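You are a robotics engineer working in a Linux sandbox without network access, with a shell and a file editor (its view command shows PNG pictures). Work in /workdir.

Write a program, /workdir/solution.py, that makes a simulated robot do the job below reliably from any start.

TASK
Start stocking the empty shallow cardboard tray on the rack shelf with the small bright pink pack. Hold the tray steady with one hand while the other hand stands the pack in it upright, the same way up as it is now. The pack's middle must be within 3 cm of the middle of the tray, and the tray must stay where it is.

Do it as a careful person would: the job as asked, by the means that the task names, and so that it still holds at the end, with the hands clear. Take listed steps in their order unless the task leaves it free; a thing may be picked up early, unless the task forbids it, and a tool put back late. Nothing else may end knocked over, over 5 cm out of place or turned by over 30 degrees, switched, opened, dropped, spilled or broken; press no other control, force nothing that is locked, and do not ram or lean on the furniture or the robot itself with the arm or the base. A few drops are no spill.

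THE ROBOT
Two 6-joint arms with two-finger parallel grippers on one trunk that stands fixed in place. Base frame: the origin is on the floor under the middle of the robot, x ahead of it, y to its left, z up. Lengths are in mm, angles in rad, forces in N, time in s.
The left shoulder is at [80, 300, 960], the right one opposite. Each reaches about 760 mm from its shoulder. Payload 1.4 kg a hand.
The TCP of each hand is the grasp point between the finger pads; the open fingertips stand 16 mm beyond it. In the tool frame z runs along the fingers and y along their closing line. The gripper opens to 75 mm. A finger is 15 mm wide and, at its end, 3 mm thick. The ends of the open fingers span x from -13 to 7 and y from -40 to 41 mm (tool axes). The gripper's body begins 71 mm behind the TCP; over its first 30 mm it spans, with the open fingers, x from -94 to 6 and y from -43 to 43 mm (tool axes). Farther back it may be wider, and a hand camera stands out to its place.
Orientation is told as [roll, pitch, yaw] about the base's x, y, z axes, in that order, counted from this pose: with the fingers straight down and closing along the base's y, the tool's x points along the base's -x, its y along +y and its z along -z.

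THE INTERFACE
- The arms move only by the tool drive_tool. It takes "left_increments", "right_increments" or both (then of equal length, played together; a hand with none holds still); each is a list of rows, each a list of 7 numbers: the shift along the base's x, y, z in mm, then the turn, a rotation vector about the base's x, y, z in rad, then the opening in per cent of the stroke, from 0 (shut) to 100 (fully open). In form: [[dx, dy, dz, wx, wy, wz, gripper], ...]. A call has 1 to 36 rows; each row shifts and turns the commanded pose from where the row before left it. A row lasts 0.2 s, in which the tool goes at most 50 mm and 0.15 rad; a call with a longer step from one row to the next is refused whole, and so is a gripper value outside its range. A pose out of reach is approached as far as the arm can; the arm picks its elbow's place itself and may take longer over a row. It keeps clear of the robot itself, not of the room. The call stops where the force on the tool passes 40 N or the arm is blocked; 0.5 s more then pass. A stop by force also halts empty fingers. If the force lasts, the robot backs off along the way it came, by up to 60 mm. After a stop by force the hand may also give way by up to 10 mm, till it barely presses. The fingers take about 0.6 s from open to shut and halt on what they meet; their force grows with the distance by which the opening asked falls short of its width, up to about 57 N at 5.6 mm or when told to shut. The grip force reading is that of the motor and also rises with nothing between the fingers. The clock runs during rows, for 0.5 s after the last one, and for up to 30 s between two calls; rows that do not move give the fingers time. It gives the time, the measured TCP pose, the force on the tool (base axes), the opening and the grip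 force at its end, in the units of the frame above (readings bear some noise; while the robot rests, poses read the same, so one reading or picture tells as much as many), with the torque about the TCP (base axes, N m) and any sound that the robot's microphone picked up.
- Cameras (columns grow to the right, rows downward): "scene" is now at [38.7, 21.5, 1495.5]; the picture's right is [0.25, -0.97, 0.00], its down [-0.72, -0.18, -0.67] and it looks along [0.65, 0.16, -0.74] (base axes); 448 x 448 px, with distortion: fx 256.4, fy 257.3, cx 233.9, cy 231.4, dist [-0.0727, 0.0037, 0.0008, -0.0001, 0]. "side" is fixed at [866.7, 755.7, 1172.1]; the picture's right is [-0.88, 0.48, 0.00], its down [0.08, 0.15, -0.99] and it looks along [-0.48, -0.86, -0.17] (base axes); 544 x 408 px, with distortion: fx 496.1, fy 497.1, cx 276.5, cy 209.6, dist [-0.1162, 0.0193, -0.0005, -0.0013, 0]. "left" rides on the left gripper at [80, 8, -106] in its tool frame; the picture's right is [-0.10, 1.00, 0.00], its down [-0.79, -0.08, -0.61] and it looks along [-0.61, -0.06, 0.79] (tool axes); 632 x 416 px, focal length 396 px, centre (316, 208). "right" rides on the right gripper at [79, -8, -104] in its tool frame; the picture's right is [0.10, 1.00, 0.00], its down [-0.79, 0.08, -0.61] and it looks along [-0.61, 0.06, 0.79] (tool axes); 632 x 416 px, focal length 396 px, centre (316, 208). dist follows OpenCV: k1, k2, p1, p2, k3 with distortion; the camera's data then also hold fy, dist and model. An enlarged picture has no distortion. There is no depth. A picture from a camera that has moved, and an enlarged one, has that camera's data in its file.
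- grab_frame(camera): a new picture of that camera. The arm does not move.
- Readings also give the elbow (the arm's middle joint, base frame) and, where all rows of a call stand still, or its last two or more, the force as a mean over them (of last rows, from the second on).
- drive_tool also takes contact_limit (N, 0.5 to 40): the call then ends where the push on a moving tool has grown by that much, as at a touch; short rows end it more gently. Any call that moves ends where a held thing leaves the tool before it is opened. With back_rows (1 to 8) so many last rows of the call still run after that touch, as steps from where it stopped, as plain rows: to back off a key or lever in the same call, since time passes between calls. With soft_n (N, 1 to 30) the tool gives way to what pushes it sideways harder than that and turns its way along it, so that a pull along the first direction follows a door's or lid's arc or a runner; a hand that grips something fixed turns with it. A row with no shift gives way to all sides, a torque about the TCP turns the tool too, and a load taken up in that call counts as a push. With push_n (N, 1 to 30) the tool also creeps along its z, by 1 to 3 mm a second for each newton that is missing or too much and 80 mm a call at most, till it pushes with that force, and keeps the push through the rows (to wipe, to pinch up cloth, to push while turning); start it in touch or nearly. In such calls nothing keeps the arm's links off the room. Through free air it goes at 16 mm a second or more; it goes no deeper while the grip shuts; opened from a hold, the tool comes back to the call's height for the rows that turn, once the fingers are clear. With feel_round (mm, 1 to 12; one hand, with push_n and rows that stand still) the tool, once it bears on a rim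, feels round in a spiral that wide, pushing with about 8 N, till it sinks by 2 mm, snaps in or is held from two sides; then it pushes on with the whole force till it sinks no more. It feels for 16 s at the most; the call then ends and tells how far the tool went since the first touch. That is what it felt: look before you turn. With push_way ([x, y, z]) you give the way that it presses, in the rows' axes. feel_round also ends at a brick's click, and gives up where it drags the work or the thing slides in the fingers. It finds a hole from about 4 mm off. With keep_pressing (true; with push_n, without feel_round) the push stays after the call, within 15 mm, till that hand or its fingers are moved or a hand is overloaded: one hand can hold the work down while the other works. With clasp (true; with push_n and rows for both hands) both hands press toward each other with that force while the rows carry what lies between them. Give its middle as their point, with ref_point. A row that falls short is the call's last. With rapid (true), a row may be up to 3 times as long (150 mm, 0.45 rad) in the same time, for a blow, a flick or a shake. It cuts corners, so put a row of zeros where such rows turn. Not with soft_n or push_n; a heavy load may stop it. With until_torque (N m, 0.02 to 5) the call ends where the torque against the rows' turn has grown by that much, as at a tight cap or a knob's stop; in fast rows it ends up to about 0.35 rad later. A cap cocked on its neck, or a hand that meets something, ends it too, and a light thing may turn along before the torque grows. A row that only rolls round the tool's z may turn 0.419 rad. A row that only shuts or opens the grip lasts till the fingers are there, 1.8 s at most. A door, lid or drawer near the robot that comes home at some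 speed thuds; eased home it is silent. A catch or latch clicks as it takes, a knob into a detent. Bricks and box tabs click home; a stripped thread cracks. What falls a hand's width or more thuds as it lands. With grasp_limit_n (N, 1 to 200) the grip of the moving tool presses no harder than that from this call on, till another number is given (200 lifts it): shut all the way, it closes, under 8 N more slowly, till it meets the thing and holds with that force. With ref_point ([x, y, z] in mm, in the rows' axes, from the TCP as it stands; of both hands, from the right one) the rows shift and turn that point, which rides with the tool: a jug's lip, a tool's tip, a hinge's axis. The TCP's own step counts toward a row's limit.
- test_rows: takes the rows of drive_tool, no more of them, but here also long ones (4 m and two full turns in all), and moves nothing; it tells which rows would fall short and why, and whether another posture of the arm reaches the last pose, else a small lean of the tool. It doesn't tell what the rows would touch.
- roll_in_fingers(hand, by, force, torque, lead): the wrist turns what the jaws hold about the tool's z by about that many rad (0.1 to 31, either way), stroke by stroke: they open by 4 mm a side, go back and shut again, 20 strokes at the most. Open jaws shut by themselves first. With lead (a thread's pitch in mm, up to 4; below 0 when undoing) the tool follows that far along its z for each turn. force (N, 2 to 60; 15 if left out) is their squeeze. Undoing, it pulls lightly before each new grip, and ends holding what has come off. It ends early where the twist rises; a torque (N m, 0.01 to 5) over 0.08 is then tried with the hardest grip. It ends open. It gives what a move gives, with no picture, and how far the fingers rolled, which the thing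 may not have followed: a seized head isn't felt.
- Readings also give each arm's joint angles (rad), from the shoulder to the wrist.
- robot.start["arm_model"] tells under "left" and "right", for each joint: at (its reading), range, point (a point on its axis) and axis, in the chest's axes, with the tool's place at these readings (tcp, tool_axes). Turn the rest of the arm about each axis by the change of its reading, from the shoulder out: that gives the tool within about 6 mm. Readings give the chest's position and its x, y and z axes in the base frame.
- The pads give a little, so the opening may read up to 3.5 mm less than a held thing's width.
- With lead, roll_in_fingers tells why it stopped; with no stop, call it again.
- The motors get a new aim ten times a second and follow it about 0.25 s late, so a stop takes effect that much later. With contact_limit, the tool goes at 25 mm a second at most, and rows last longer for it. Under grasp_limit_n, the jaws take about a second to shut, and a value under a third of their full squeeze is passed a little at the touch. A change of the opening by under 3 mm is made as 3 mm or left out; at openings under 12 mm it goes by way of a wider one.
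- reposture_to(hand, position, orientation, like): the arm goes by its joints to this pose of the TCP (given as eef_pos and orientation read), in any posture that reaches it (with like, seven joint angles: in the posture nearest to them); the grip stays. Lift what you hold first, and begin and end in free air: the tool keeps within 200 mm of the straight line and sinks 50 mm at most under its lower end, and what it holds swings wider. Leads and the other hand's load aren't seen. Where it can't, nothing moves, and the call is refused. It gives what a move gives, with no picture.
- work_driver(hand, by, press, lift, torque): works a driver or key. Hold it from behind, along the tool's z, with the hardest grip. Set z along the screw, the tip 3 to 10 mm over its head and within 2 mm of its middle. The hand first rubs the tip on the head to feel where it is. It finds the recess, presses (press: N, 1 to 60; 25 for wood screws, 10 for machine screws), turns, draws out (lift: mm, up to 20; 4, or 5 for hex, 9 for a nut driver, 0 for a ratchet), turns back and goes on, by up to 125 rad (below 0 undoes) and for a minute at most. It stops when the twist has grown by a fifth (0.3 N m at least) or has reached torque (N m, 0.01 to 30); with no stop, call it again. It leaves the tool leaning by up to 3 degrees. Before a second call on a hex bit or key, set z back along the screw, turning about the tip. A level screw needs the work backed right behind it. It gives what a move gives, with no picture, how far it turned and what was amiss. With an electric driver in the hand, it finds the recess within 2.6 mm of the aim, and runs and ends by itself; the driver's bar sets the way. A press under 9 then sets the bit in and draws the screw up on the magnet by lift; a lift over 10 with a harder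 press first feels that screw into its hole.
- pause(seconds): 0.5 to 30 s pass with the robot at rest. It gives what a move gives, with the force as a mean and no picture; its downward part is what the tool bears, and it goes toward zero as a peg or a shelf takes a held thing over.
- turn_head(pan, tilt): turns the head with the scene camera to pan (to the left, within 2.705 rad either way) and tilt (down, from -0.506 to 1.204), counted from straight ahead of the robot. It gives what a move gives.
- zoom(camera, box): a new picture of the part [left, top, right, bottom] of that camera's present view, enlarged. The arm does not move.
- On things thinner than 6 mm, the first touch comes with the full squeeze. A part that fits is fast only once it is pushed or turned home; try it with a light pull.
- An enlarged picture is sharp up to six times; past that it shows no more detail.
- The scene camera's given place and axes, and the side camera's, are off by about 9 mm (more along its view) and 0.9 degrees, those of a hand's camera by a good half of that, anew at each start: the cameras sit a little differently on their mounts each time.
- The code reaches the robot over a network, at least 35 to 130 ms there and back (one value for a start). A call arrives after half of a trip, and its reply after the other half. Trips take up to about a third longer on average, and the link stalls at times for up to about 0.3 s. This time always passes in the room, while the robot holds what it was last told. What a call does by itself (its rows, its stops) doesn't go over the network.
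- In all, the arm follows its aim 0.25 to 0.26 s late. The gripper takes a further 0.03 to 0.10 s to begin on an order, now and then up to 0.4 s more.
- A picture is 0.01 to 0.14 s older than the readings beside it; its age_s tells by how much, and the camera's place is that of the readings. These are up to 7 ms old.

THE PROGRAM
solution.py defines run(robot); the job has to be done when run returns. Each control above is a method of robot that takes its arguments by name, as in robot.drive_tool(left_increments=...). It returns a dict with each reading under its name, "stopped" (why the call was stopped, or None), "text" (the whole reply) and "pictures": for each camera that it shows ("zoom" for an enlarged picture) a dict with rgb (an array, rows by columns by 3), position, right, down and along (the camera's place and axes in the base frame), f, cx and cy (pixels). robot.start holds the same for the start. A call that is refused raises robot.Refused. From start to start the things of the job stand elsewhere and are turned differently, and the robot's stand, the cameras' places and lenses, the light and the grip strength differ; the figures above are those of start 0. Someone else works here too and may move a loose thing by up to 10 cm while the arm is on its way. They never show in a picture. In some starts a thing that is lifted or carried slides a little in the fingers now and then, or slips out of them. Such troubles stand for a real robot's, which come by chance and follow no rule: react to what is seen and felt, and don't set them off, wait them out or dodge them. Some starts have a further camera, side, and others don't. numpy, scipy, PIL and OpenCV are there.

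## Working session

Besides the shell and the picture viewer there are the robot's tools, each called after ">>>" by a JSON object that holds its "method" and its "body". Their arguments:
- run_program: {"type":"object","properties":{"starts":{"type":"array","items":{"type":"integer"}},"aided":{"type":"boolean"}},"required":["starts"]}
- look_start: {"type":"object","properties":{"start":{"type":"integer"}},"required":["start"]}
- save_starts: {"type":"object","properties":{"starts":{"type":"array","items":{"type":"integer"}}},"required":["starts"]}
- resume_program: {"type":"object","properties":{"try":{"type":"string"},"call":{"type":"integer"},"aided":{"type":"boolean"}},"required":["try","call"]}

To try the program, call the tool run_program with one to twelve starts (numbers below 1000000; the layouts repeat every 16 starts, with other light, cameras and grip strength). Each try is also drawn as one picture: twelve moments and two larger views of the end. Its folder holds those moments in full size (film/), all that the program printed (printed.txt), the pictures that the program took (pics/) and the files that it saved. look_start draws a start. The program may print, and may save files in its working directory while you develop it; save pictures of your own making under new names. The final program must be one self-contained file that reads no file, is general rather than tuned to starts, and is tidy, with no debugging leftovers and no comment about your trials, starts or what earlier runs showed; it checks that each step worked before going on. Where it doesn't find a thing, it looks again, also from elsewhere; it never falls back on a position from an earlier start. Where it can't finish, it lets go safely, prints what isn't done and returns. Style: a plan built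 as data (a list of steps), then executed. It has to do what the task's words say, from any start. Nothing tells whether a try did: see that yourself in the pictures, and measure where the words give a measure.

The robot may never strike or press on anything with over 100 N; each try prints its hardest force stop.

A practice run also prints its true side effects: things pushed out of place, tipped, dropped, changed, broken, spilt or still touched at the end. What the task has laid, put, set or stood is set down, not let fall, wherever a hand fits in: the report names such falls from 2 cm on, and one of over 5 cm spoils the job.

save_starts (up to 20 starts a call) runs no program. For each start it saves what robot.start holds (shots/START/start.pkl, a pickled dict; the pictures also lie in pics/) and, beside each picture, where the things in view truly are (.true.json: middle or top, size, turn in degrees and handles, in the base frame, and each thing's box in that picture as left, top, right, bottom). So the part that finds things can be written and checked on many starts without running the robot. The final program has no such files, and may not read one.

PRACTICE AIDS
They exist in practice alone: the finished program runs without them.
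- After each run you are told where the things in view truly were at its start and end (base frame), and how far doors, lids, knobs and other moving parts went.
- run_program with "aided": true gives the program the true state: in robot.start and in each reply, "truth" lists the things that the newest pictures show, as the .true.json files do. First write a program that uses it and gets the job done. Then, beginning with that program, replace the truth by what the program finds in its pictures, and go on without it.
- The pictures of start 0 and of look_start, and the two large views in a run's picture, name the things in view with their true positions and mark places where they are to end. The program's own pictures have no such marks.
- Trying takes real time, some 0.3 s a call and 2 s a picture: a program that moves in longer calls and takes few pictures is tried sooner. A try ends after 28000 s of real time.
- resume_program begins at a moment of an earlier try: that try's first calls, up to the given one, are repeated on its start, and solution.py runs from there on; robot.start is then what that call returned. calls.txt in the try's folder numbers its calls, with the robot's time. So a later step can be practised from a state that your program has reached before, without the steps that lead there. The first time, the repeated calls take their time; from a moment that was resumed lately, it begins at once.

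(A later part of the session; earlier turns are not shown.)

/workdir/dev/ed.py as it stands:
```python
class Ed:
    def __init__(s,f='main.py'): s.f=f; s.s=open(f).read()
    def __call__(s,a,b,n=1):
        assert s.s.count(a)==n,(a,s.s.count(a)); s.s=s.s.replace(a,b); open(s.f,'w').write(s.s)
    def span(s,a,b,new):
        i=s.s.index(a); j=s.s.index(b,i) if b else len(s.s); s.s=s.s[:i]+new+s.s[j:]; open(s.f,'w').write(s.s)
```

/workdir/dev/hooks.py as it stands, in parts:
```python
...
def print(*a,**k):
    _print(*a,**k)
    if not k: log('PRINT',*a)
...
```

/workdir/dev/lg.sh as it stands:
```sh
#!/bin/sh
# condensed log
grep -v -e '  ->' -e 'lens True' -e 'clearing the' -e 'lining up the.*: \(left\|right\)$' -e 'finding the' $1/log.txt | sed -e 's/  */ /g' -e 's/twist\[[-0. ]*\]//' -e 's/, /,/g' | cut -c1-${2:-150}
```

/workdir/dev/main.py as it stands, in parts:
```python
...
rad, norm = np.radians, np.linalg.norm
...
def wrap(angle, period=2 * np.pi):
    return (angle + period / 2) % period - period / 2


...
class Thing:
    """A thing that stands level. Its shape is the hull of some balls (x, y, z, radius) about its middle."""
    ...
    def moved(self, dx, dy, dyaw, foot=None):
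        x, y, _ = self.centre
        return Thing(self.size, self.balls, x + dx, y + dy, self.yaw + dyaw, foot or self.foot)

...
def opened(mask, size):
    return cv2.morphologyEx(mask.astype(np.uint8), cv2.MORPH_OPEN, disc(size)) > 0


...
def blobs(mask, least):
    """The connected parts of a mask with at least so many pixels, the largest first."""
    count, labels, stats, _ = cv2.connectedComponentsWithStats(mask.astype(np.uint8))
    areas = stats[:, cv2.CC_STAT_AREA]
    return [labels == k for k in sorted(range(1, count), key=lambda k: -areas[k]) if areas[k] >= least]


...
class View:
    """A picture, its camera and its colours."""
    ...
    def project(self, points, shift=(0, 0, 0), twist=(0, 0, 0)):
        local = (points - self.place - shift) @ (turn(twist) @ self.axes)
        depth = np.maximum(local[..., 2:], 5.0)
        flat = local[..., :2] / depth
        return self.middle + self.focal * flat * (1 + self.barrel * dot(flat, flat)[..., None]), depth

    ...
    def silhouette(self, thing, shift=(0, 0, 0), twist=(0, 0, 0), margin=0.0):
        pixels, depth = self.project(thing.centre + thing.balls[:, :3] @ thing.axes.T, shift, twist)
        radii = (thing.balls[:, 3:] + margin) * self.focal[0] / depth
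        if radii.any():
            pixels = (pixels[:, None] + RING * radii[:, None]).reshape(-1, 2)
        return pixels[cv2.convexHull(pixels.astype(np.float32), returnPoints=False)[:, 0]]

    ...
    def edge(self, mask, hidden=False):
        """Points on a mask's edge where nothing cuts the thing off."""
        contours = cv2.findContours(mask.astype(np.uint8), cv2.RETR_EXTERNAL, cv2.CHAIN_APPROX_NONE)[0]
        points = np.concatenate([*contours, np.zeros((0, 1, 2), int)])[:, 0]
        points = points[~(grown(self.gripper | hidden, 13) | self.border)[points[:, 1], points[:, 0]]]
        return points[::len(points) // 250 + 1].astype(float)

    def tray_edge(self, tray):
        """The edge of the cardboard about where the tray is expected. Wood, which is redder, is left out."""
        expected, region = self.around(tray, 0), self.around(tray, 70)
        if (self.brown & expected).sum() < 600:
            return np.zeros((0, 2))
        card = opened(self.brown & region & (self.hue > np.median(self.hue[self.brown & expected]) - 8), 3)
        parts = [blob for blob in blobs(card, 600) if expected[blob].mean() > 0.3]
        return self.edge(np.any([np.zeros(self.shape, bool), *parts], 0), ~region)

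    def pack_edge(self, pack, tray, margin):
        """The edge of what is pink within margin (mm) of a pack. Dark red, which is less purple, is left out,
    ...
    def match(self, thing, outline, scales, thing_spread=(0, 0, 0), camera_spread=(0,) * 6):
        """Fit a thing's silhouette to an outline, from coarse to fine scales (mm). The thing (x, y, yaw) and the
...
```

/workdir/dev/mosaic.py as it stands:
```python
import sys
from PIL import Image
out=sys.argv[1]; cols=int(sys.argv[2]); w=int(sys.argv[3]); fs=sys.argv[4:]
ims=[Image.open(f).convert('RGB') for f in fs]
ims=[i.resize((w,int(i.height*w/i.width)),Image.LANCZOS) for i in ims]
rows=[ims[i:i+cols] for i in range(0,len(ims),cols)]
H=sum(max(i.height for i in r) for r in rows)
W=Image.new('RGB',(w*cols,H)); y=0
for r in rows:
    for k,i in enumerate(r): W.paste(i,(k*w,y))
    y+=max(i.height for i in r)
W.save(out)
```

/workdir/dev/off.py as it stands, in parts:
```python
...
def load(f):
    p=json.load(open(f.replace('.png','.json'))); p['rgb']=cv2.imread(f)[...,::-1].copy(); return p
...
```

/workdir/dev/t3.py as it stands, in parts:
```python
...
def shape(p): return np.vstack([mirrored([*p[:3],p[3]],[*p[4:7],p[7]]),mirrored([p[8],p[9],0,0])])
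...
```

```bash
cd /workdir; dev/lg.sh runs/028_start219 | cut -c1-220 | head -120; ls runs/028_start240 | head -80 | tr '\n' ' '
```

```text
 survey tray [534,65,887 y-6] pack [492,-146,902 y-58] C[530,66,887]-6.0 L[489,-144,902]123.0
 #8 match tray met0.99 shift[-14. -7.5 2.6] twist[-2.1 -3.2 3.7] y-6 C[530,66,887]-6.0 L[489,-144,902]123.0
 #11 match tray met0.82 shift[ 7.2 -17.8 -0.8] twist[-2.2 1.6 1.9] y-6 C[530,66,887]-6.0 L[489,-144,902]123.0
FAULT ('off',-20,-25)
#12 holding the tray: left at(582,139,h29 az-6 p28) o2
 #13 grip left (44.0,) 45.0 F 0.1 (250,448,h142 az39 p18) C[530,66,887]-6.0 L[489,-144,902]123.0
 #15 match tray met1.00 shift[-0.6 -1.2 -2.5] twist[ 0.3 -0.6 0.2] y-6 C[530,66,887]-6.0 L[489,-144,902]123.0
 #17 settle err [ 0.3 -1.1 -0.5] [-0.4 0.1]
 #18 match tray met1.00 shift[-0.7 -0.4 -2.6] twist[ 0.1 0.4 -0.2] y-6 C[530,66,887]-6.0 L[489,-144,902]123.0
 #19 settle err [ 0. -1. 0.6] [-0.3 -0. ]
 #23 settle err [ 0.6 0.2 -0.2] [ 0.1 -0.1]
 #24 match tray met0.99 shift[ 0.8 -0.7 -0.5] twist[ 0.3 -0.5 0.2] y-6 C[530,66,887]-6.0 L[489,-144,902]123.0
 #24 settle err [ 1.9 -0.1 0.5] [0.3 0.3]
 #25 grip left (1.5,) 2.8 F 8.9 (583,139,h26 az-6 p28) C[529,66,887]-6.0 L[489,-144,902]123.0
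 #26 match tray met0.99 shift[ 0.6 -1. -1. ] twist[ 0.1 -0.2 0.6] y-6 C[529,66,887]-6.0 L[489,-144,902]123.0
#26 taking the pack: right at(490,-144,h40 az-44 p56) o42
 #28 match pack met0.94 shift[-6.8 8.3 6.7]  y-58 C[529,66,887]-6.0 L[489,-144,902]123.0
 #30 settle err [ 0.1 -0.6 -2. ] [0.2 0.4]
 #31 match pack met0.87 shift[ 2.4 1.9 -4.9]  y-58 C[529,67,887]-6.0 L[489,-144,902]123.0
 #32 settle err [ 0.7 -0.2 -0.5] [0. 0.3]
 #34 settle err [-0.4 0.5 0.8] [ 0.3 -0.1]
 #35 match pack met0.82 shift[ 0.5 0.4 -0.4]  y-58 C[529,67,887]-6.0 L[489,-144,902]123.0
 #35 settle err [0.6 0.1 0.4] [ 0.2 -0.2]
 !! 36 stopped in row 1 (right hand): the held thing left the tool; the commanded pose is now the measured one
 #37 grip right (42.0,) 41.6 F 4.7 (490,-143,h41 az-43 p56) C[529,67,887]-6.0 L[491,-141,903]
 #38 match pack met0.92 shift[-2.1 -1.8 0.1]  y-51 C[529,67,887]-6.0 L[491,-141,903]
#38 carrying the pack: (490,-144,h84 az-44 p56) (555,86,h84 az62 p56)
 c39 [486.4,-137.9,950.1] 41.6 4.5 C[529,67,887]-6.0 L[487,-144,936]
 c40 [488.4,-138.2,961.4] 41.5 4.6 C[529,67,887]-6.0 L[489,-143,946]
 #40 settle err [-0.1 1. 1. ] [ 0.1 -0.2]
 #41 match pack met0.95 shift[-3.1 -1.1 -0.4]  y-52 C[529,67,887]-6.0 L[489,-143,947]
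 c42 [552.2,85.0,966.0] 41.5 4.2 C[531,70,887]-6.0 L[558,75,942]
 c43 [553.2,88.6,960.8] 41.5 3.6 C[531,71,887]-6.0 L[559,79,937]
 #43 settle err [ 1.2 -2.4 0.8] [-0.5 -0.3]
 #44 match pack met0.95 shift[ 0.5 -2.7 -2.1]  y52 C[531,71,887]-6.0 L[559,79,937]
#44 standing the pack in the tray: (555,86,h44 az62 p56)
 c45 [556.6,95.3,930.3] 41.5 4.1 C[531,71,887]-6.0 L[562,86,906]
 c46 [557.9,95.8,926.7] 41.5 3.3 C[531,71,887]-6.0 L[563,87,904]
 c47 [557.4,94.4,924.9] 41.5 4.2 C[531,71,887]-6.0 L[562,86,904]
PRINT Trouble in standing the pack in the tray: the right hand does not get to its place.
#47 carrying the pack back: (557,88,h85 az62 p58) (490,-143,h85 az-43 p56)
 c48 [551.4,87.4,930.0] 41.5 3.8 C[531,71,887]-6.0 L[555,81,906]
 c49 [554.4,89.0,942.7] 41.5 3.7 C[531,71,887]-6.0 L[558,82,917]
 c50 [557.2,89.1,950.2] 41.5 3.5 C[531,71,887]-6.0 L[560,82,924]
 c51 [557.4,89.4,953.6] 41.5 3.6 C[531,71,887]-6.0 L[561,82,927]
 c52 [556.4,90.3,953.8] 41.5 3.7 C[531,71,887]-6.0 L[561,82,927]
 !! 53 ['right hand out of reach,approached as far as the arm can: row 1 (row 1: the arm would meet the other arm; short by 3.0 mm and 0.0 rad)']
 c53 [557.3,89.4,954.7] 41.4 3.6 C[531,71,887]-6.0 L[561,82,928]
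PRINT Trouble in carrying the pack back: the right hand did not get through: out of reach.
 #54 grip left (21.5,) 21.7 F 0.0 (585,145,h26 az-5 p28) C[531,71,887]-6.0 L[564,77,928]
 #56 grip left (75.0,) 74.6 F 0.1 (240,444,h136 az39 p17) C[531,71,887]-6.0 L[566,78,930]
 #57 grip right (62.0,) 62.4 F 0.0 (563,85,h93 az62 p60) C[531,71,887]-6.0 L[572,76,907]
 #59 grip right (75.0,) 75.0 F 0.0 (245,-449,h153 az-37 p21) C[531,71,887]-6.0 L[572,76,907]
 survey tray [536,70,887 y-6] pack [577,75,906 y58] C[531,71,887]-6.0 L[572,76,907]
 #64 match tray met0.56 shift[1.2 2.4 4. ] twist[-0.4 0.6 0. ] y-6 C[531,71,887]-6.0 L[572,76,907]
 #66 match tray met0.49 shift[-3.6 -0.7 2.1] twist[-0.4 0. 0.4] y-6 C[531,71,887]-6.0 L[572,76,907]
 #68 match tray met0.67 shift[1.4 1.9 6.1] twist[ 0.2 0.6 -0.2] y-6 C[531,71,887]-6.0 L[572,76,907]
 #71 match tray met0.59 shift[ 3.8 -9.6 0. ] twist[-0.7 -0. -0.1] y-6 C[531,71,887]-6.0 L[572,76,907]
 #73 match tray met0.54 shift[ 3.2 -9.6 -1.9] twist[-0.2 -0. -0.2] y-6 C[531,71,887]-6.0 L[572,76,907]
 #75 match tray met0.72 shift[ 3.8 -10.4 1.1] twist[-0.4 0.1 0.2] y-6 C[531,71,887]-6.0 L[572,76,907]
#76 holding the tray: left at(424,160,h28 az-6 p43) o2
 #77 grip left (44.0,) 44.5 F 0.1 (241,450,h137 az39 p18) C[531,71,887]-6.0 L[572,76,907]
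 #79 match tray met0.77 shift[-0.7 -1.3 -1.8] twist[-0.9 -0.3 0.1] y-6 C[531,71,887]-6.0 L[572,76,907]
 #81 settle err [ 2.8 -0.1 -0.2] [0.3 0.4]
 #82 match tray met0.60 shift[-1.1 1.8 2.1] twist[-1. 0.4 -0.6] y-6 C[531,71,887]-6.0 L[572,76,907]
PRINT Trouble in holding the tray: the tray is not where it was.
 #83 grip left (64.0,) 63.6 F 0.1 (419,161,h64 az-6 p43) C[531,71,887]-6.0 L[572,76,907]
 #85 grip left (75.0,) 74.6 F 0.1 (242,452,h134 az39 p18) C[531,71,887]-6.0 L[572,76,907]
 survey tray [536,70,887 y-6] pack [577,76,906 y58] C[531,71,887]-6.0 L[572,76,907]
 #90 match tray met0.55 shift[ 1. 0.8 -0.1] twist[0.5 0.2 0.2] y-6 C[531,71,887]-6.0 L[572,76,907]
 #92 match tray met0.50 shift[-2. -0.7 -3. ] twist[ 0. -0.2 0.4] y-6 C[531,71,887]-6.0 L[572,76,907]
 #94 match tray met0.65 shift[0.4 0.4 2.3] twist[ 0.9 0.2 -0.1] y-6 C[531,71,887]-6.0 L[572,76,907]
 #97 match tray met0.60 shift[ 0.9 0.5 -0.9] twist[-0.3 -0.1 -0.3] y-6 C[531,71,887]-6.0 L[572,76,907]
 #99 match tray met0.51 shift[ 0.9 0.9 -0.1] twist[-0.2 0.1 -0.2] y-6 C[531,71,887]-6.0 L[572,76,907]
 #101 match tray met0.67 shift[ 0.4 -5.8 -1.5] twist[1.4 0.1 0.2] y-6 C[531,71,887]-6.0 L[572,76,907]
#102 holding the tray: left at(424,160,h29 az-6 p33) o2
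 #103 grip left (44.0,) 44.7 F 0.0 (243,450,h139 az39 p18) C[531,71,887]-6.0 L[572,76,907]
 #105 match tray met0.77 shift[-0.3 -0.4 -1.6] twist[-0.8 -0.2 0.1] y-6 C[531,71,887]-6.0 L[572,76,907]
 #107 settle err [ 1.5 -0.8 -1.6] [-0.2 0.2]
 #108 match tray met0.76 shift[0.5 0.1 1.2] twist[-0.2 0.3 -0.3] y-6 C[531,71,887]-6.0 L[572,76,907]
 #108 settle err [ 1.2 -1.8 -0.5] [-0.6 -0.1]
 #109 settle err [-0.5 0.6 1.4] [ 0.1 -0.2]
 #110 match tray met0.79 shift[-0.5 0.4 0.8] twist[ 0. 0.2 -0. ] y-6 C[531,71,887]-6.0 L[572,76,907]
 #110 settle err [-1.4 1.2 1.5] [-0. -0.4]
 #111 grip left (1.5,) 2.8 F 12.7 (424,162,h29 az-6 p33) C[531,71,887]-6.0 L[572,76,907]
 #112 match tray met0.79 shift[ 0.3 -0.6 -0.9] twist[-0. -0.1 0.3] y-6 C[531,71,887]-6.0 L[572,76,907]
#112 taking the pack: right at(576,73,h44 az58 p56) o42
 #114 match pack met0.98 shift[ 5.5 2.3 -11. ]  y58 C[531,70,887]-6.0 L[572,76,907]
 #115 settle err [-1.7 -0.6 -0.7] [ 0.6 -0.8]
 #116 match pack met0.97 shift[ 0.5 2.7 -1.7]  y58 C[531,70,887]-6.0 L[572,76,907]
 #122 settle err [-0.2 0.9 1.2] [-0.1 0.2]
 #125 settle err [1. 0. 1.9] [-0. -0.2]
 #126 match pack met0.93 shift[-1.9 0.3 0.2]  y58 C[531,70,887]-6.0 L[572,76,907]
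 #126 settle err [-0. 0.5 2.1] [-0.1 -0.2]
 !! 127 stopped in row 1 (right hand): the held thing left the tool; the commanded pose is now the measured one
 #128 grip right (42.0,) 42.1 F 3.5 (574,72,h41 az58 p56) C[531,70,887]-6.0 L[571,77,907]
 #129 match pack met0.93 shift[ -0.2 -12.9 -4.4]  y60 C[531,70,887]-6.0 L[571,77,907]
#129 carrying the pack: (576,73,h84 az58 p56) (535,67,h84 az86 p56)
 c130 [566.0,76.2,951.5] 42.1 4.1 C[531,70,887]-6.0 L[568,67,928]
 c131 [569.0,76.1,963.8] 42.1 3.4 C[531,70,887]-6.0 L[571,68,940]
 c132 [569.3,76.4,972.6] 42.1 4.0 C[531,70,887]-6.0 L[572,68,949]
 c133 [567.9,76.2,969.3] 42.1 3.5 C[531,70,887]-6.0 L[570,67,946]
 #133 settle err [-0.6 -0. 1.6] [-0. 0.1]
 #134 match pack met0.99 shift[ 2.3 -0.2 -0.1]  y58 C[531,70,887]-6.0 L[570,67,946]
 c135 [531.2,82.9,985.0] 42.1 3.2 C[531,70,887]-6.0 L[535,74,965]
 c136 [530.3,82.3,974.7] 42.1 3.6 C[531,70,887]-6.0 L[534,73,954]
 #136 settle err [-0.4 -0.7 2.8] [0.1 0.2]
 #137 match pack met0.98 shift[ 2.5 -0. 0.2]  y87 C[531,70,887]-6.0 L[534,73,954]
#137 standing the pack in the tray: (535,67,h44 az86 p56)
 c138 [531.2,82.8,931.8] 42.1 3.8 C[531,70,887]-6.0 L[535,74,912]
 #138 settle err [ 0.3 -0.3 0.5] [ 0.2 -0.1]
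 c139 [531.1,83.2,930.1] 75.0 0.1 C[531,70,887]-6.0 L[534,74,907]
 #139 grip right (75.0,) 75.0 F 0.1 (538,67,h42 az86 p56) C[531,70,887]-6.0 L[534,74,907]
 c140 [523.9,-5.4,1020.4] 75.0 0.0 C[531,70,887]-6.0 L[534,75,907]
#141 letting go of the tray: left
 #142 grip left (21.5,) 21.7 F 0.0 (424,162,h29 az-6 p33) C[531,70,887]-6.0 L[534,75,907]
 #144 grip left (75.0,) 75.0 F 0.1 (244,450,h138 az39 p18) C[531,70,887]-6.0 L[534,75,907]
 survey tray [535,70,887 y-7] pack [539,74,906 y87] C[531,70,887]-6.0 L[534,75,907]
PRINT Done: the pack stands in the middle of the tray.
calls.txt film film.png fit_008.jpg fit_011.jpg fit_015.jpg fit_017.jpg fit_020.jpg fit_024.jpg fit_026.jpg fit_029.jpg fit_038.jpg fit_042.jpg fit_045.jpg fit_054.jpg fit_065.jpg fit_067.jpg fit_070.jpg fit_072.jpg fit_076.jpg fit_078.jpg fit_086.jpg fit_088.jpg fit_090.jpg fit_096.jpg fit_098.jpg fit_100.jpg fit_106.jpg fit_108.jpg fit_110.jpg fit_116.jpg fit_118.jpg fit_120.jpg log.txt pics printed.txt solution.py view_004.pkl view_005.pkl view_006.pkl view_008.pkl view_011.pkl view_015.pkl view_017.pkl view_020.pkl view_024.pkl view_026.pkl view_029.pkl view_038.pkl view_042.pkl view_045.pkl view_054.pkl view_061.pkl view_062.pkl view_063.pkl view_065.pkl view_067.pkl view_070.pkl view_072.pkl view_076.pkl view_078.pkl view_082.pkl view_083.pkl view_084.pkl view_086.pkl view_088.pkl view_090.pkl view_092.pkl view_093.pkl view_094.pkl view_096.pkl view_098.pkl view_100.pkl view_102.pkl view_103.pkl view_104.pkl view_106.pkl view_108.pkl view_110.pkl view_112.pkl 
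```

```bash
cd /workdir; python dev/mosaic.py /tmp/m.png 3 520 runs/028_start240/fit_0{54,65,67}.jpg runs/028_start219/fit_0{64,71,82}.jpg; dev/lg.sh runs/028_start240 | sed -n '/FAULT dropped/,$p' | head -40
```

```text
FAULT dropped C[535,116,887]-19.0 L[612,37,922]
 c49 [536.1,105.2,963.2] 42.3 1.5 C[535,116,887]-19.0 L[544,116,920]
 c50 [534.0,106.8,963.9] 42.3 1.4 C[535,116,887]-19.0 L[541,118,921]
 c51 [533.8,107.2,963.8] 42.3 1.3 C[535,116,887]-19.0 L[540,119,921]
 c52 [534.2,107.6,962.6] 42.3 1.0 C[535,116,887]-19.0 L[541,119,920]
 c53 [533.9,107.9,961.0] 42.3 1.3 C[535,116,887]-19.0 L[541,119,919]
 #53 settle err [0. 0.6 2.6] [0.1 0.3]
 #54 match pack met0.81 shift[-11.9 -12.6 19.8]  y51 C[535,116,887]-19.0 L[541,119,919]
PRINT Trouble in carrying the pack: the pack has slipped out of the fingers.
 #55 grip left (21.5,) 21.7 F 0.1 (597,198,h31 az-18 p28) C[535,116,887]-19.0 L[540,119,919]
 #57 grip left (75.0,) 74.9 F 0.1 (246,449,h140 az39 p18) C[535,116,887]-19.0 L[540,119,918]
 #58 grip right (62.0,) 62.3 F 0.1 (527,125,h88 az55 p57) C[535,116,887]-19.0 L[539,87,907]
 #60 grip right (75.0,) 74.9 F 0.1 (243,-448,h129 az-39 p17) C[535,116,887]-19.0 L[539,87,907]
 survey tray [533,135,887 y-18] pack [537,106,906 y74] C[535,116,887]-19.0 L[539,87,907]
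 #65 match tray met0.56 shift[-1.7 -0.6 4.3] twist[ 0. 0.6 -0.4] y-18 C[535,116,887]-19.0 L[539,87,907]
 #67 match tray met0.99 shift[-2.5 -0.4 2.8] twist[-0. 0.3 -0.5] y-18 C[535,116,887]-19.0 L[539,87,907]
 #70 match tray met0.65 shift[-1.8 -9.1 0.4] twist[ 0.3 -0.3 -0.2] y-18 C[535,116,887]-19.0 L[539,87,907]
 #72 match tray met0.93 shift[-0.7 -8.1 1.2] twist[ 0. -0.1 -0.1] y-18 C[535,116,887]-19.0 L[539,87,907]
#73 holding the tray: left at(520,222,h29 az-18 p23) o2
 #74 grip left (44.0,) 45.1 F 0.1 (247,448,h139 az39 p18) C[535,116,887]-19.0 L[539,87,907]
 #76 match tray met0.70 shift[-1.6 0.5 -0.2] twist[-0.3 -0.1 0.3] y-18 C[535,116,887]-19.0 L[539,87,907]
 #77 settle err [-2.2 1. -0.5] [-0.2 -0.4]
 #78 match tray met0.60 shift[-0.2 3.3 2.2] twist[-0.6 0.7 -0. ] y-18 C[535,116,887]-19.0 L[539,87,907]
PRINT Trouble in holding the tray: the tray is not where it was.
 #79 grip left (64.0,) 64.0 F 0.0 (512,225,h66 az-19 p23) C[535,116,887]-19.0 L[539,87,907]
 #81 grip left (75.0,) 74.9 F 0.0 (250,450,h138 az39 p18) C[535,116,887]-19.0 L[539,87,907]
 survey tray [533,135,887 y-18] pack [537,106,906 y74] C[535,116,887]-19.0 L[539,87,907]
 #86 match tray met0.57 shift[ 2.8 -0.8 1.6] twist[ 0.3 0.4 -0.2] y-18 C[535,116,887]-19.0 L[539,87,907]
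 #88 match tray met0.59 shift[-0.8 0.6 -0.5] twist[ 0.2 -0.1 -0.4] y-18 C[535,116,887]-19.0 L[539,87,907]
 #90 match tray met0.57 shift[ 2.4 -1.8 2.2] twist[ 0.5 0.5 -0.4] y-18 C[535,116,887]-19.0 L[539,87,907]
PRINT Trouble in lining up the left hand: the left hand's camera does not find the tray.
 survey tray [533,135,887 y-18] pack [537,106,906 y74] C[535,116,887]-19.0 L[539,87,907]
 #96 match tray met0.62 shift[ 1.6 -0.9 0.9] twist[ 0.4 0.2 -0.2] y-18 C[535,116,887]-19.0 L[539,87,907]
 #98 match tray met0.59 shift[-0.5 0.5 0.1] twist[ 0.3 -0.1 -0.4] y-18 C[535,116,887]-19.0 L[539,87,907]
 #100 match tray met0.61 shift[ 2.2 -1.7 2.3] twist[ 0.5 0.5 -0.4] y-18 C[535,116,887]-19.0 L[539,87,907]
PRINT Trouble in lining up the left hand: the left hand's camera does not find the tray.
 survey tray [533,135,887 y-18] pack [537,106,906 y74] C[535,116,887]-19.0 L[539,87,907]
 #106 match tray met0.63 shift[ 2.4 -0.5 1.1] twist[ 0.3 0.3 -0.2] y-18 C[535,116,887]-19.0 L[539,87,907]
 #108 match tray met0.58 shift[-0.3 0.7 -0.1] twist[ 0.2 -0.1 -0.4] y-18 C[535,116,887]-19.0 L[539,87,907]
 #110 match tray met0.56 shift[ 2.2 -2.1 2.1] twist[ 0.5 0.5 -0.4] y-18 C[535,116,887]-19.0 L[539,87,907]
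```

View /tmp/m.png

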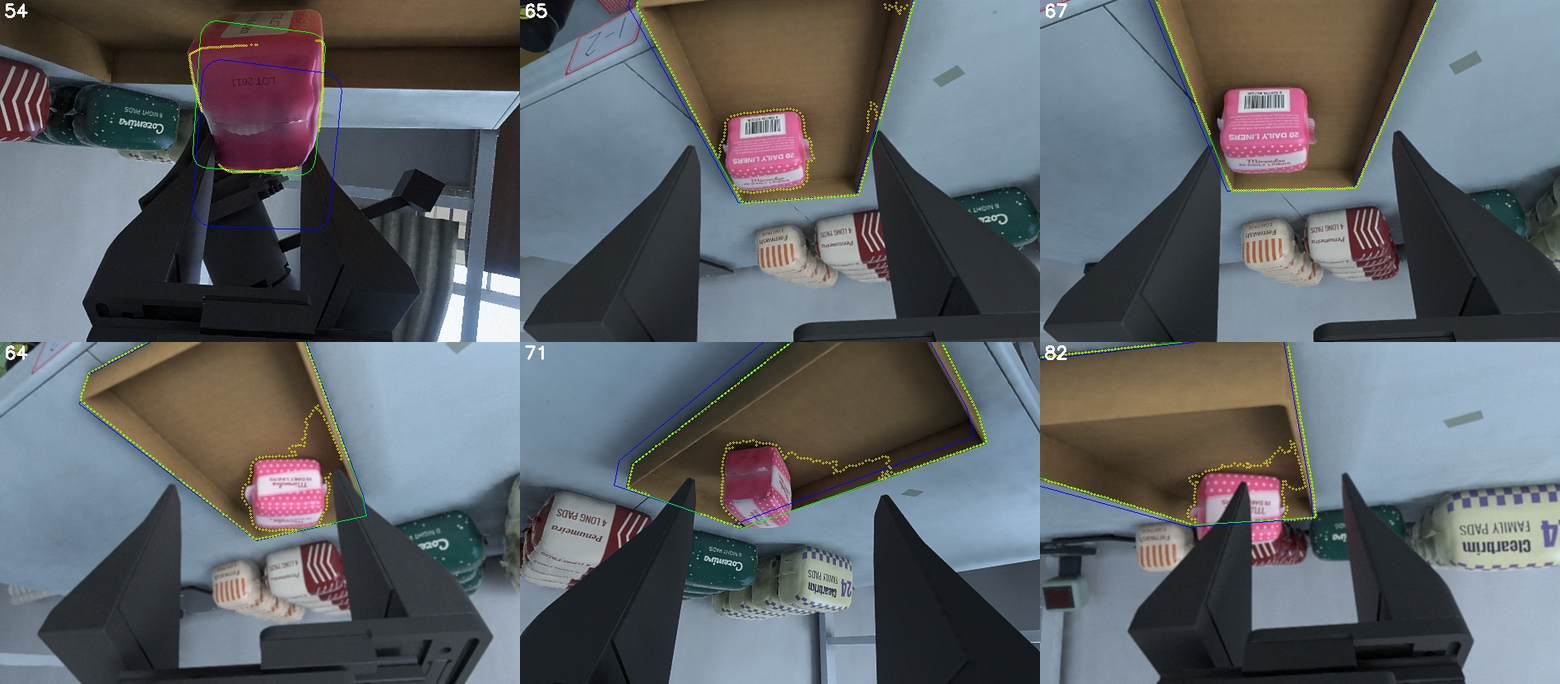

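```bash
cd /workdir/dev; cp main.py main_d.py; python - <<'E'
from ed import Ed
e=Ed()
e('''        """The edge of the cardboard about where the tray is expected. Wood, which is redder, is left out."""
''','''        """The edge of the cardboard about where the tray is expected. Wood, which is redder, is left out,
        and so is the edge along the pack and along the pink glow that it casts on the card."""
''')
e('''        card = opened(self.brown & region & (self.hue > np.median(self.hue[self.brown & expected]) - 8), 3)
        parts = [blob for blob in blobs(card, 600) if expected[blob].mean() > 0.3]
        return self.edge(np.any([np.zeros(self.shape, bool), *parts], 0), ~region)
''','''        redder = wrap(self.hue, 360) <= np.median(self.hue[self.brown & expected]) - 8
        parts = [blob for blob in blobs(opened(self.brown & region & ~redder, 3), 600) if expected[blob].mean() > 0.3]
        glow = [blob for blob in blobs(expected & redder & (self.tint > 0.08), 200) if (blob & self.pink).any()]
        return self.edge(np.any([np.zeros(self.shape, bool), *parts], 0), np.any([~region, *glow], 0))
''')
E
cat > t16.py <<'E'
import sys,glob,pickle,numpy as np,cv2,importlib
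import main as N, main_d as O
rows=[]
for f in sorted(sum([glob.glob(p+'/view_*.pkl') for p in sys.argv[1:]],[])):
    d=pickle.load(open(f,'rb')); a,k=d['args']
    sc=a[0]
    if sc[-1]!=1: continue
    out=[]
    for M in (O,N):
        v=M.View(d['pic']); v.gripper=np.unpackbits(d['gripper'])[:v.value.size].reshape(v.shape)>0
        t=M.Thing(M.TRAY,M.TRAY_BALLS,*d['thing'][:3])
        m=v.tray_edge(t); r=v.match(t,m,*a,**k); out.append((r,len(m)))
    (o,_),(n,_)=out
    dd=np.linalg.norm(o.shift-n.shift)+np.linalg.norm(o.thing.centre-n.thing.centre)
    rows.append((o.met,n.met,dd))
    if n.met<0.8 or dd>1.5: print(f[8:],v.shape[1],round(o.met,2),round(n.met,2),round(dd,1))
rows=np.array(rows); print(len(rows),np.percentile(rows,[0,5,50,95,100],axis=0).round(2))
E
python t16.py ../runs/028_start240 ../runs/028_start211 ../runs/028_start219
```

```text
028_start211/view_008.pkl 632 0.73 0.73 0.0
028_start211/view_051.pkl 632 0.52 0.72 0.9
028_start211/view_053.pkl 632 0.25 0.59 30.7
028_start211/view_055.pkl 632 0.52 0.72 0.5
028_start211/view_061.pkl 632 0.5 0.71 0.3
028_start211/view_063.pkl 632 0.26 0.74 28.9
028_start211/view_071.pkl 632 0.53 0.72 0.5
028_start211/view_073.pkl 632 0.25 0.75 30.3
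028_start211/view_081.pkl 632 0.53 0.73 0.5
028_start211/view_083.pkl 632 0.26 0.62 29.4
028_start211/view_091.pkl 632 0.53 0.72 0.3
028_start211/view_093.pkl 632 0.26 0.73 30.5
028_start219/view_066.pkl 632 0.49 0.99 5.5
028_start219/view_073.pkl 632 0.54 0.99 2.9
028_start219/view_090.pkl 632 0.55 0.99 1.5
028_start219/view_092.pkl 632 0.5 0.99 4.5
028_start219/view_099.pkl 632 0.51 0.96 2.3
028_start219/view_101.pkl 632 0.67 0.97 7.3
028_start240/view_078.pkl 632 0.6 1.0 3.3
028_start240/view_088.pkl 632 0.59 0.95 2.8
028_start240/view_090.pkl 632 0.57 0.78 0.9
028_start240/view_098.pkl 632 0.59 0.96 1.9
028_start240/view_108.pkl 632 0.58 0.94 2.4
028_start240/view_110.pkl 632 0.56 0.78 1.1
028_start240/view_118.pkl 632 0.59 0.96 2.2
028_start240/view_120.pkl 632 0.57 0.77 0.8
83 [[ 0.25  0.59  0.  ]
 [ 0.29  0.72  0.  ]
 [ 0.76  0.98  0.31]
 [ 0.99  0.99 26.76]
 [ 1.    1.   30.66]]
```

```bash
cd /workdir; for s in 777 852; do echo == $s; dev/lg.sh runs/027_start$s 130 | grep -B12 -A6 'PRINT Trouble' | grep -v '^ c'; done
```

```text
== 777
 survey tray [460,16,887 y-88] pack [688,45,902 y78] 
 #9 match tray met0.99 shift[18.9 6.5 2.8] twist[ 3. 1.6 -1.9] y-88 
 #12 match tray met0.99 shift[ 9.6 -11.7 3.6] twist[-0.9 0.8 -0.8] y-88 
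#13 pinching the pack: left at(682,73,h40 az-62 p56) o43
 #15 match pack met0.91 shift[ -2.4 -3.4 -21.2]  y78 
 #18 settle err [-0.8 -0.4 -0.5] [-0.1 0.1]
 #19 match pack met0.96 shift[13.5 -3.9 12.1]  y78 
PRINT Trouble in pinching the pack: the pack is not where it was.
 survey tray [460,16,887 y-88] pack [688,45,902 y79] 
 #26 match tray met0.99 shift[ 1.9 3. 19.7] twist[ 0.1 -0.2 -0. ] y-88 
 #29 match tray met0.99 shift[-0.2 -0.1 -0.7] twist[-0.1 -0.1 -0. ] y-88 
#30 pinching the pack: left at(676,69,h40 az-52 p50) o42
 #32 match pack met0.94 shift[ 8. -6.8 -2.8]  y79 
 #38 settle err [ 0.8 -0.5 -2.2] [ 0.1 -0. ]
== 852
 survey tray [440,70,887 y6] pack [670,50,902 y-82] 
 #7 match tray met0.99 shift[-2. 21.6 4. ] twist[ 1.6 0.5 -1.3] y6 
 #10 match tray met0.98 shift[-4.7 2.5 -3.7] twist[ 0.2 0.1 -0.8] y6 
#11 pinching the pack: right at(656,26,h40 az50 p58) o42
 #13 match pack met0.96 shift[ 2.5 4.5 -5.2]  y-82 
 #15 settle err [ 0.7 2.8 -0.7] [ 0.3 -0.1]
 #16 match pack met0.83 shift[-1.2 1.1 0.9]  y-82 
 #21 settle err [ 0.8 -0.9 1.4] [ 0. -0.]
 #28 settle err [-0.6 -0.7 -5.9] [-0. -0.6]
 #29 match pack met0.83 shift[13.5 7.7 4.5]  y-82 
PRINT Trouble in pinching the pack: the pack is not where it was.
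 survey tray [440,70,887 y6] pack [655,50,902 y-73] 
 #35 match tray met0.99 shift[-0.5 -0.4 -0.4] twist[ 0.3 -0.2 0. ] y6 
 #38 match tray met0.98 shift[-1.4 -5.2 4. ] twist[-0.2 -0.1 -0.1] y6 
#39 holding the tray: right at(298,4,h29 az96 p33) o2
 #40 grip right (44.0,) 45.1 F 0.1 (245,-448,h137 az-39 p18) 
 #42 match tray met0.97 shift[ 1.4 2.6 -1. ] twist[-0.8 -0.7 -0.4] y6 
```

```bash
cd /workdir/dev; cat > t17.py <<'E'
import sys,pickle,numpy as np,cv2
import main as M
for i,f in enumerate(sys.argv[1:]):
    d=pickle.load(open(f,'rb')); a,k=d['args']
    v=M.View(d['pic']); v.gripper=np.unpackbits(d['gripper'])[:v.value.size].reshape(v.shape)>0
    t=M.Thing(M.TRAY,M.TRAY_BALLS,*d['thing'][:3])
    m=v.tray_edge(t); r=v.match(t,m,*a,**k)
    im=np.ascontiguousarray(d['pic']['rgb']).copy()
    cv2.polylines(im,[v.silhouette(t).round().astype(np.int32)],True,(0,0,255))
    cv2.polylines(im,[v.silhouette(r.thing,r.shift,r.twist).round().astype(np.int32)],True,(0,255,0))
    for x in m.astype(int): cv2.circle(im,tuple(x.tolist()),1,(255,255,0))
    cv2.putText(im,f'{f[-16:]} {r.met:.2f}',(5,20),0,.7,(255,255,255),2); cv2.imwrite(f'/tmp/o{i}.png',im[...,::-1])
E
python t17.py ../runs/028_start211/view_0{08,51,53,63}.pkl ../runs/028_start240/view_{090,120}.pkl; python mosaic.py /tmp/m.png 3 520 /tmp/o{0..5}.png
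```

```text
(no output)
```

View /tmp/m.png

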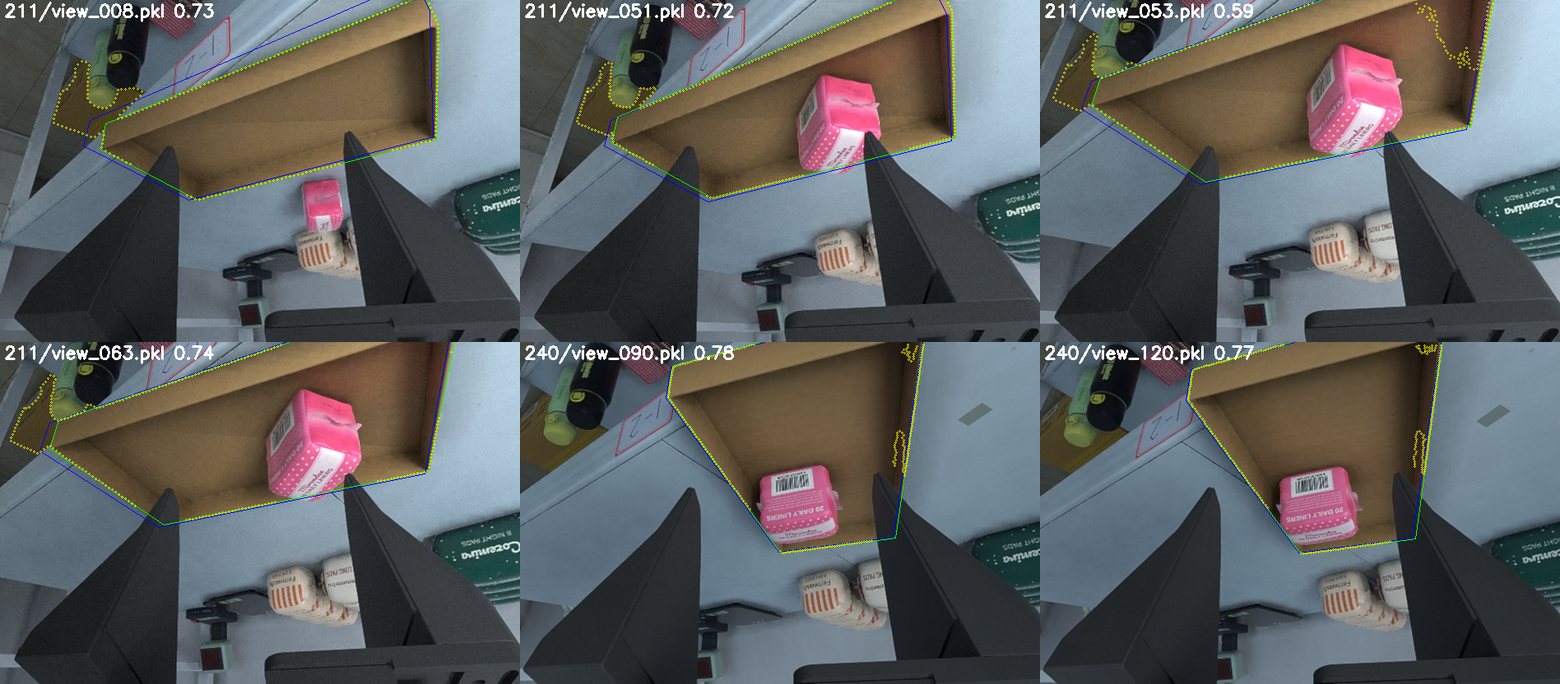

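```bash
cd /workdir/dev; python t16.py ../runs/027_start* ../runs/026_start*
```

```text
026_start3011/view_008.pkl 632 0.74 0.74 0.0
027_start211/view_008.pkl 632 0.73 0.73 0.0
254 [[0.73 0.73 0.  ]
 [0.93 0.93 0.  ]
 [0.99 0.99 0.  ]
 [1.   1.   0.  ]
 [1.   1.   0.38]]
```

```bash
cd /workdir; for s in 6006 47 414; do echo == $s; dev/lg.sh runs/028_start$s 130 | grep -e FAULT -e PRINT -e survey -e '^#' -e 'match pack' -e '!!' | cut -c1-125; done
```

```text
== 6006
 survey tray [504,-63,887 y-90] pack [673,-80,902 y81] C[487,-61,887]-90.0 L[653,-79,902]82.0
FAULT ('move',15,-18,0.2)
#12 pinching the pack: right at(678,-125,h40 az53 p48) o43
 #14 match pack met0.76 shift[ 19.7 -16.3 -1.6]  y-88 C[487,-61,887]-90.0 L[653,-79,902]82.0
 #16 match pack met0.86 shift[ 3.1 -0.9 -6.9]  y-88 C[487,-61,887]-90.0 L[653,-79,902]82.0
 #23 match pack met0.91 shift[ 4. 1.5 -1.4]  y-88 C[487,-61,887]-90.0 L[653,-79,902]82.0
 !! 27 stopped in row 1 (right hand): the held thing left the tool; the commanded pose is now the measured one
 #29 match pack met0.97 shift[ 0.3 -2. 0.4]  y86 C[487,-61,887]-90.0 L[653,-77,903]
#29 drawing the pack nearer: (672,-139,h47 az53 p48) (642,-154,h47 az3 p48)
 #33 match pack met0.99 shift[ 0.4 -0.6 0.1]  y84 C[487,-61,887]-90.0 L[648,-92,907]
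 #36 match pack met0.90 shift[-32.2 0.3 -3.4]  y30 C[487,-61,887]-90.0 L[632,-127,908]
PRINT Trouble in drawing the pack nearer: the pack has slipped out of the fingers.
 survey tray [504,-63,887 y-90] pack [649,-129,902 y25] C[487,-61,887]-90.0 L[631,-127,903]
#48 holding the tray: left at(536,86,h29 az0 p23) o2
#66 taking the pack: right at(646,-130,h40 az25 p46) o42
 #68 match pack met0.96 shift[-1. 5.7 -5. ]  y25 C[486,-61,887]-90.0 L[631,-127,903]
 #71 match pack met0.96 shift[ 1.3 -0.6 -1.8]  y25 C[486,-61,887]-90.0 L[631,-127,903]
 #74 match pack met0.91 shift[ 3.2 -0.3 -0.7]  y25 C[486,-61,887]-90.0 L[631,-127,903]
 !! 80 stopped in row 2 (right hand): the held thing left the tool; the commanded pose is now the measured one
 #82 match pack met0.98 shift[ 2.1 5. -1.4]  y18 C[486,-60,887]-90.0 L[630,-126,903]
#82 carrying the pack: (646,-130,h84 az25 p46) (502,-65,h84 az52 p46)
 #85 match pack met0.98 shift[3.8 0.4 0.4]  y30 C[486,-60,887]-90.0 L[632,-122,942]
 #88 match pack met0.92 shift[ 1.1 1.9 -0.3]  y55 C[482,-59,887]-91.0 L[491,-66,943]
#88 standing the pack in the tray: (502,-65,h44 az52 p46)
#93 letting go of the tray: left
 survey tray [500,-61,887 y89] pack [507,-65,906 y55] C[483,-59,887]-91.0 L[491,-64,907]
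PRINT Done: the pack stands in the middle of the tray.
== 47
 survey tray [464,-3,887 y-86] pack [640,-0,902 y-20] C[450,-3,887]95.0 L[623,0,902]-22.0
FAULT ('drop',0.5)
#12 holding the tray: right at(441,-153,h29 az4 p23) o2
#23 taking the pack: left at(637,1,h40 az-20 p50) o42
 #25 match pack met0.98 shift[ 0.3 0.8 -5.9]  y-20 C[450,-4,887]94.0 L[623,0,902]-22.0
 #27 match pack met0.98 shift[-1.2 -3.3 -0.8]  y-20 C[450,-4,887]94.0 L[623,0,902]-22.0
 #30 match pack met0.98 shift[ 1.3 -1.5 -0.4]  y-20 C[450,-4,887]94.0 L[623,0,902]-22.0
 !! 31 stopped in row 2 (left hand): the held thing left the tool; the commanded pose is now the measured one
 #33 match pack met0.98 shift[-0.5 -1.2 0.8]  y-17 C[450,-4,887]94.0 L[624,0,903]
#33 carrying the pack: (637,1,h84 az-20 p50) (462,-1,h84 az-37 p50)
 #38 match pack met0.98 shift[-0. -1.2 1. ]  y-17 C[450,-4,887]94.0 L[622,1,944]
FAULT dropped C[451,-4,887]94.0 L[553,-1,922]
 #45 match pack met0.70 shift[-16.8 7.4 14.7]  y-36 C[450,-4,887]94.0 L[469,-9,921]
#45 standing the pack in the tray: (462,-1,h44 az-37 p50)
#51 letting go of the tray: right
 survey tray [464,-4,887 y-86] pack [469,-5,906 y-10] C[451,-4,887]94.0 L[455,-5,907]
PRINT Done: the pack stands in the middle of the tray.
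== 414
 survey tray [442,-166,887 y-87] pack [617,-115,902 y-27] C[425,-175,887]92.0 L[595,-125,902]-29.0
FAULT ('move',-20,50,0.3)
#11 holding the tray: right at(449,-314,h29 az3 p23) o2
#21 taking the pack: left at(594,-64,h40 az-3 p56) o42
 #23 match pack met0.89 shift[-16.1 36.6 -0.8]  y-10 C[423,-174,887]93.0 L[595,-125,902]-29.0
PRINT Trouble in taking the pack: the pack is not where it was.
 survey tray [440,-165,887 y-87] pack [617,-115,902 y-27] C[423,-174,887]93.0 L[595,-125,902]-29.0
#36 pinching the pack: left at(597,-97,h40 az-57 p58) o43
 #38 match pack met0.94 shift[ 3.2 5.4 -4.7]  y-27 C[423,-174,887]93.0 L[595,-125,902]-29.0
 #41 match pack met0.90 shift[ 2.3 -5.5 -0.3]  y-27 C[423,-174,887]93.0 L[595,-125,902]-29.0
 #50 match pack met0.82 shift[ 0.2 -0.2 2.3]  y-27 C[423,-174,887]93.0 L[595,-125,902]-29.0
 !! 51 stopped in row 2 (left hand): the held thing left the tool; the commanded pose is now the measured one
 #53 match pack met0.95 shift[-0.8 2.5 -0.3]  y-34 C[423,-174,887]93.0 L[594,-126,903]
#53 drawing the pack nearer: (590,-84,h47 az-57 p58) (580,-47,h47 az-77 p58)
 #58 match pack met0.98 shift[-0.7 3.4 -0.7]  y-33 C[423,-174,887]93.0 L[584,-113,910]
 #61 match pack met0.97 shift[ 0.7 3.2 -0.7]  y-53 C[423,-174,887]93.0 L[570,-79,907]
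#61 setting the pack down: (580,-47,h40 az-77 p58)
 survey tray [440,-165,887 y-87] pack [589,-70,902 y-56] C[423,-174,887]93.0 L[570,-80,903]
#75 holding the tray: right at(499,-310,h29 az3 p23) o2
#87 taking the pack: left at(588,-68,h40 az-56 p56) o42
 #89 match pack met0.95 shift[ 1.1 4.1 -4. ]  y-56 C[421,-173,887]94.0 L[570,-80,903]
 #92 match pack met0.91 shift[-0.3 -1.8 1.4]  y-56 C[421,-173,887]94.0 L[570,-80,903]
 #95 match pack met0.95 shift[ 2.7 -2.3 -0.5]  y-56 C[421,-173,887]94.0 L[570,-80,903]
 !! 101 stopped in row 2 (left hand): the held thing left the tool; the commanded pose is now the measured one
 #103 match pack met0.98 shift[ 1.9 0.3 -0.4]  y-63 C[421,-173,887]94.0 L[570,-80,903]
#103 carrying the pack: (588,-68,h84 az-56 p56) (438,-163,h84 az-27 p56)
 #107 match pack met0.98 shift[ 2.5 0. -0.4]  y-64 C[421,-173,887]94.0 L[570,-81,945]
 #111 match pack met0.99 shift[ 1.1 1.5 -1.2]  y-35 C[421,-174,887]94.0 L[420,-177,950]
#111 standing the pack in the tray: (438,-163,h44 az-27 p56)
#116 letting go of the tray: right
 survey tray [438,-164,887 y-86] pack [436,-167,906 y-26] C[421,-174,887]94.0 L[420,-175,907]
PRINT Done: the pack stands in the middle of the tray.
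```

```bash
cd /workdir; python dev/mosaic.py /tmp/m.png 3 520 runs/028_start6006/fit_0{29,33,36}.jpg runs/027_start777/fit_0{15,19}.jpg runs/027_start852/fit_029.jpg; sed -n '/#16 match/,/#29 match/p' runs/027_start852/log.txt | cut -c1-140; sed -n 16,30p runs/027_start852/calls.txt | cut -c1-200
```

```text
      #16 match pack met0.83 shift[-1.2  1.1  0.9] twist[0. 0. 0.] y-82 
        -> right [-2.4  7.2 -7.7] [ 0.2  0.1 -0.8]
      #21 settle err [ 0.8 -0.9  1.4] [ 0. -0.]
      #28 settle err [-0.6 -0.7 -5.9] [-0.  -0.6]
      #29 match pack met0.83 shift[13.5  7.7  4.5] twist[0. 0. 0.] y-82 
16 27.0 s grab_frame
17 28.0 s drive_tool
18 29.0 s drive_tool
19 30.0 s drive_tool
20 31.0 s drive_tool
21 32.1 s drive_tool
22 34.1 s drive_tool
23 35.1 s drive_tool
24 36.1 s drive_tool
25 37.1 s drive_tool
26 38.1 s drive_tool
27 39.1 s drive_tool
28 40.1 s drive_tool
29 40.2 s grab_frame
30 44.4 s drive_tool
```

View /tmp/m.png

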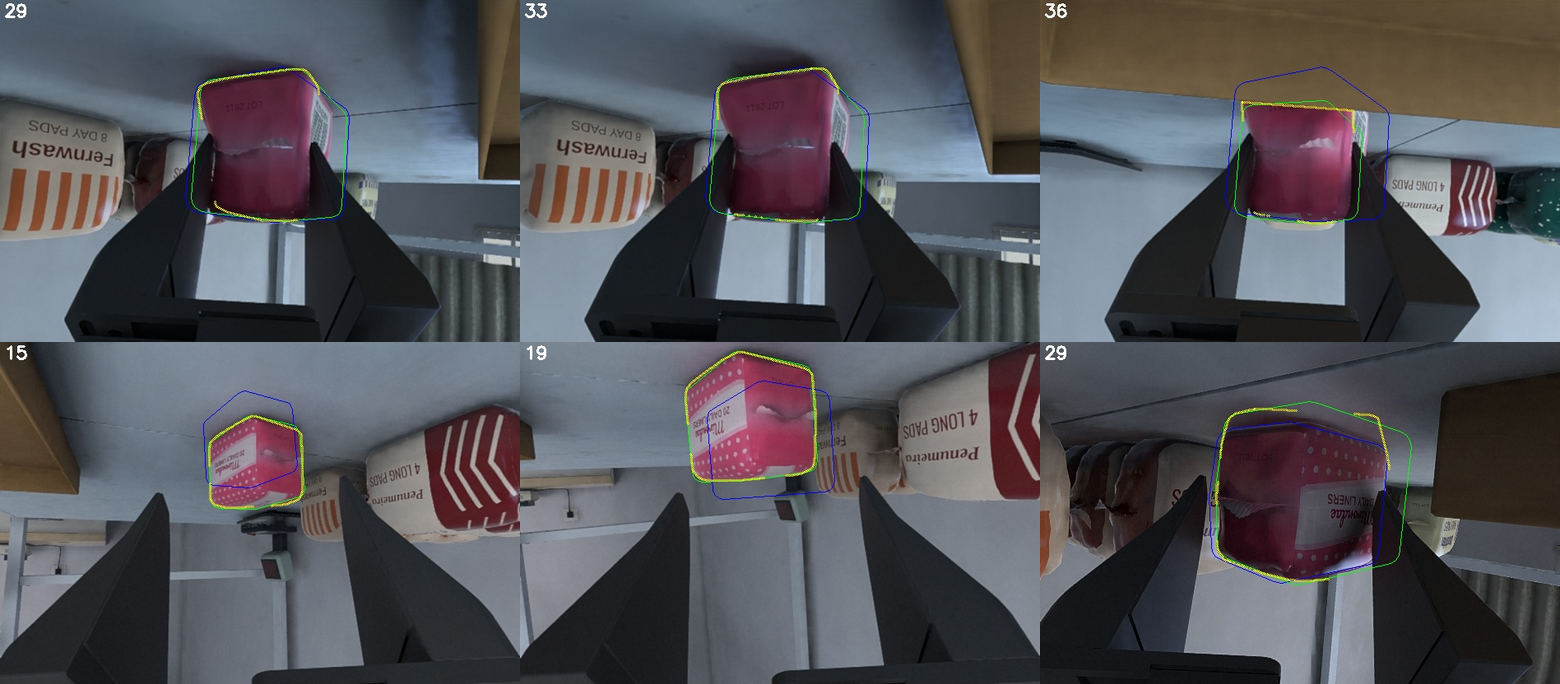

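```bash
cd /workdir/dev; cat > t18.py <<'E'
import sys,glob,pickle,numpy as np,cv2
import main as M
def patch(v,p,face='top'):
    a,b=np.meshgrid(np.arange(-26,27,1.),np.arange(-20,21,1.))
    loc=np.stack([a,b,np.full(a.shape,29.5)],-1)
    px=v.project(p.centre+loc@p.axes.T)[0].astype(np.float32)
    return cv2.remap(v.rgb,px[...,0],px[...,1],cv2.INTER_LINEAR)
rows=[];crops=[]
for run in sorted(glob.glob('../runs/027_start*'))+sorted(glob.glob('../runs/026_start*')):
    got=[]
    for f in sorted(glob.glob(run+'/view_*.pkl')):
        d=pickle.load(open(f,'rb')); a,k=d['args']
        if a[0]!=(6,1.5): continue
        v=M.View(d['pic']); v.rgb=np.ascontiguousarray(d['pic']['rgb'])
        g=M.Thing(M.PACK,M.PACK_BALLS,*d['thing'][:2],0.,d['thing'][3])
        got.append((v,g))
    out=[]
    for v,g in (got[0],got[-1]):
        tray=M.Thing(M.TRAY,M.TRAY_BALLS,0,0,0)
        e=v.pack_edge(g,tray,30)
        r=max([v.match(g.moved(0,0,y),e,(6,1.5),(30,30,.5)) for y in M.rad(range(0,180,30))],key=lambda f:f.met)
        out+= [cv2.resize(v.rgb,(123,123),interpolation=cv2.INTER_AREA), cv2.resize(patch(v,r.thing),(159,123))]
    rows.append(np.hstack(out))
im=np.hstack([np.vstack(rows[i::3]) for i in range(3)]); cv2.imwrite('/tmp/m.png',im[...,::-1])
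E
python t18.py
```

```text
(no output)
```

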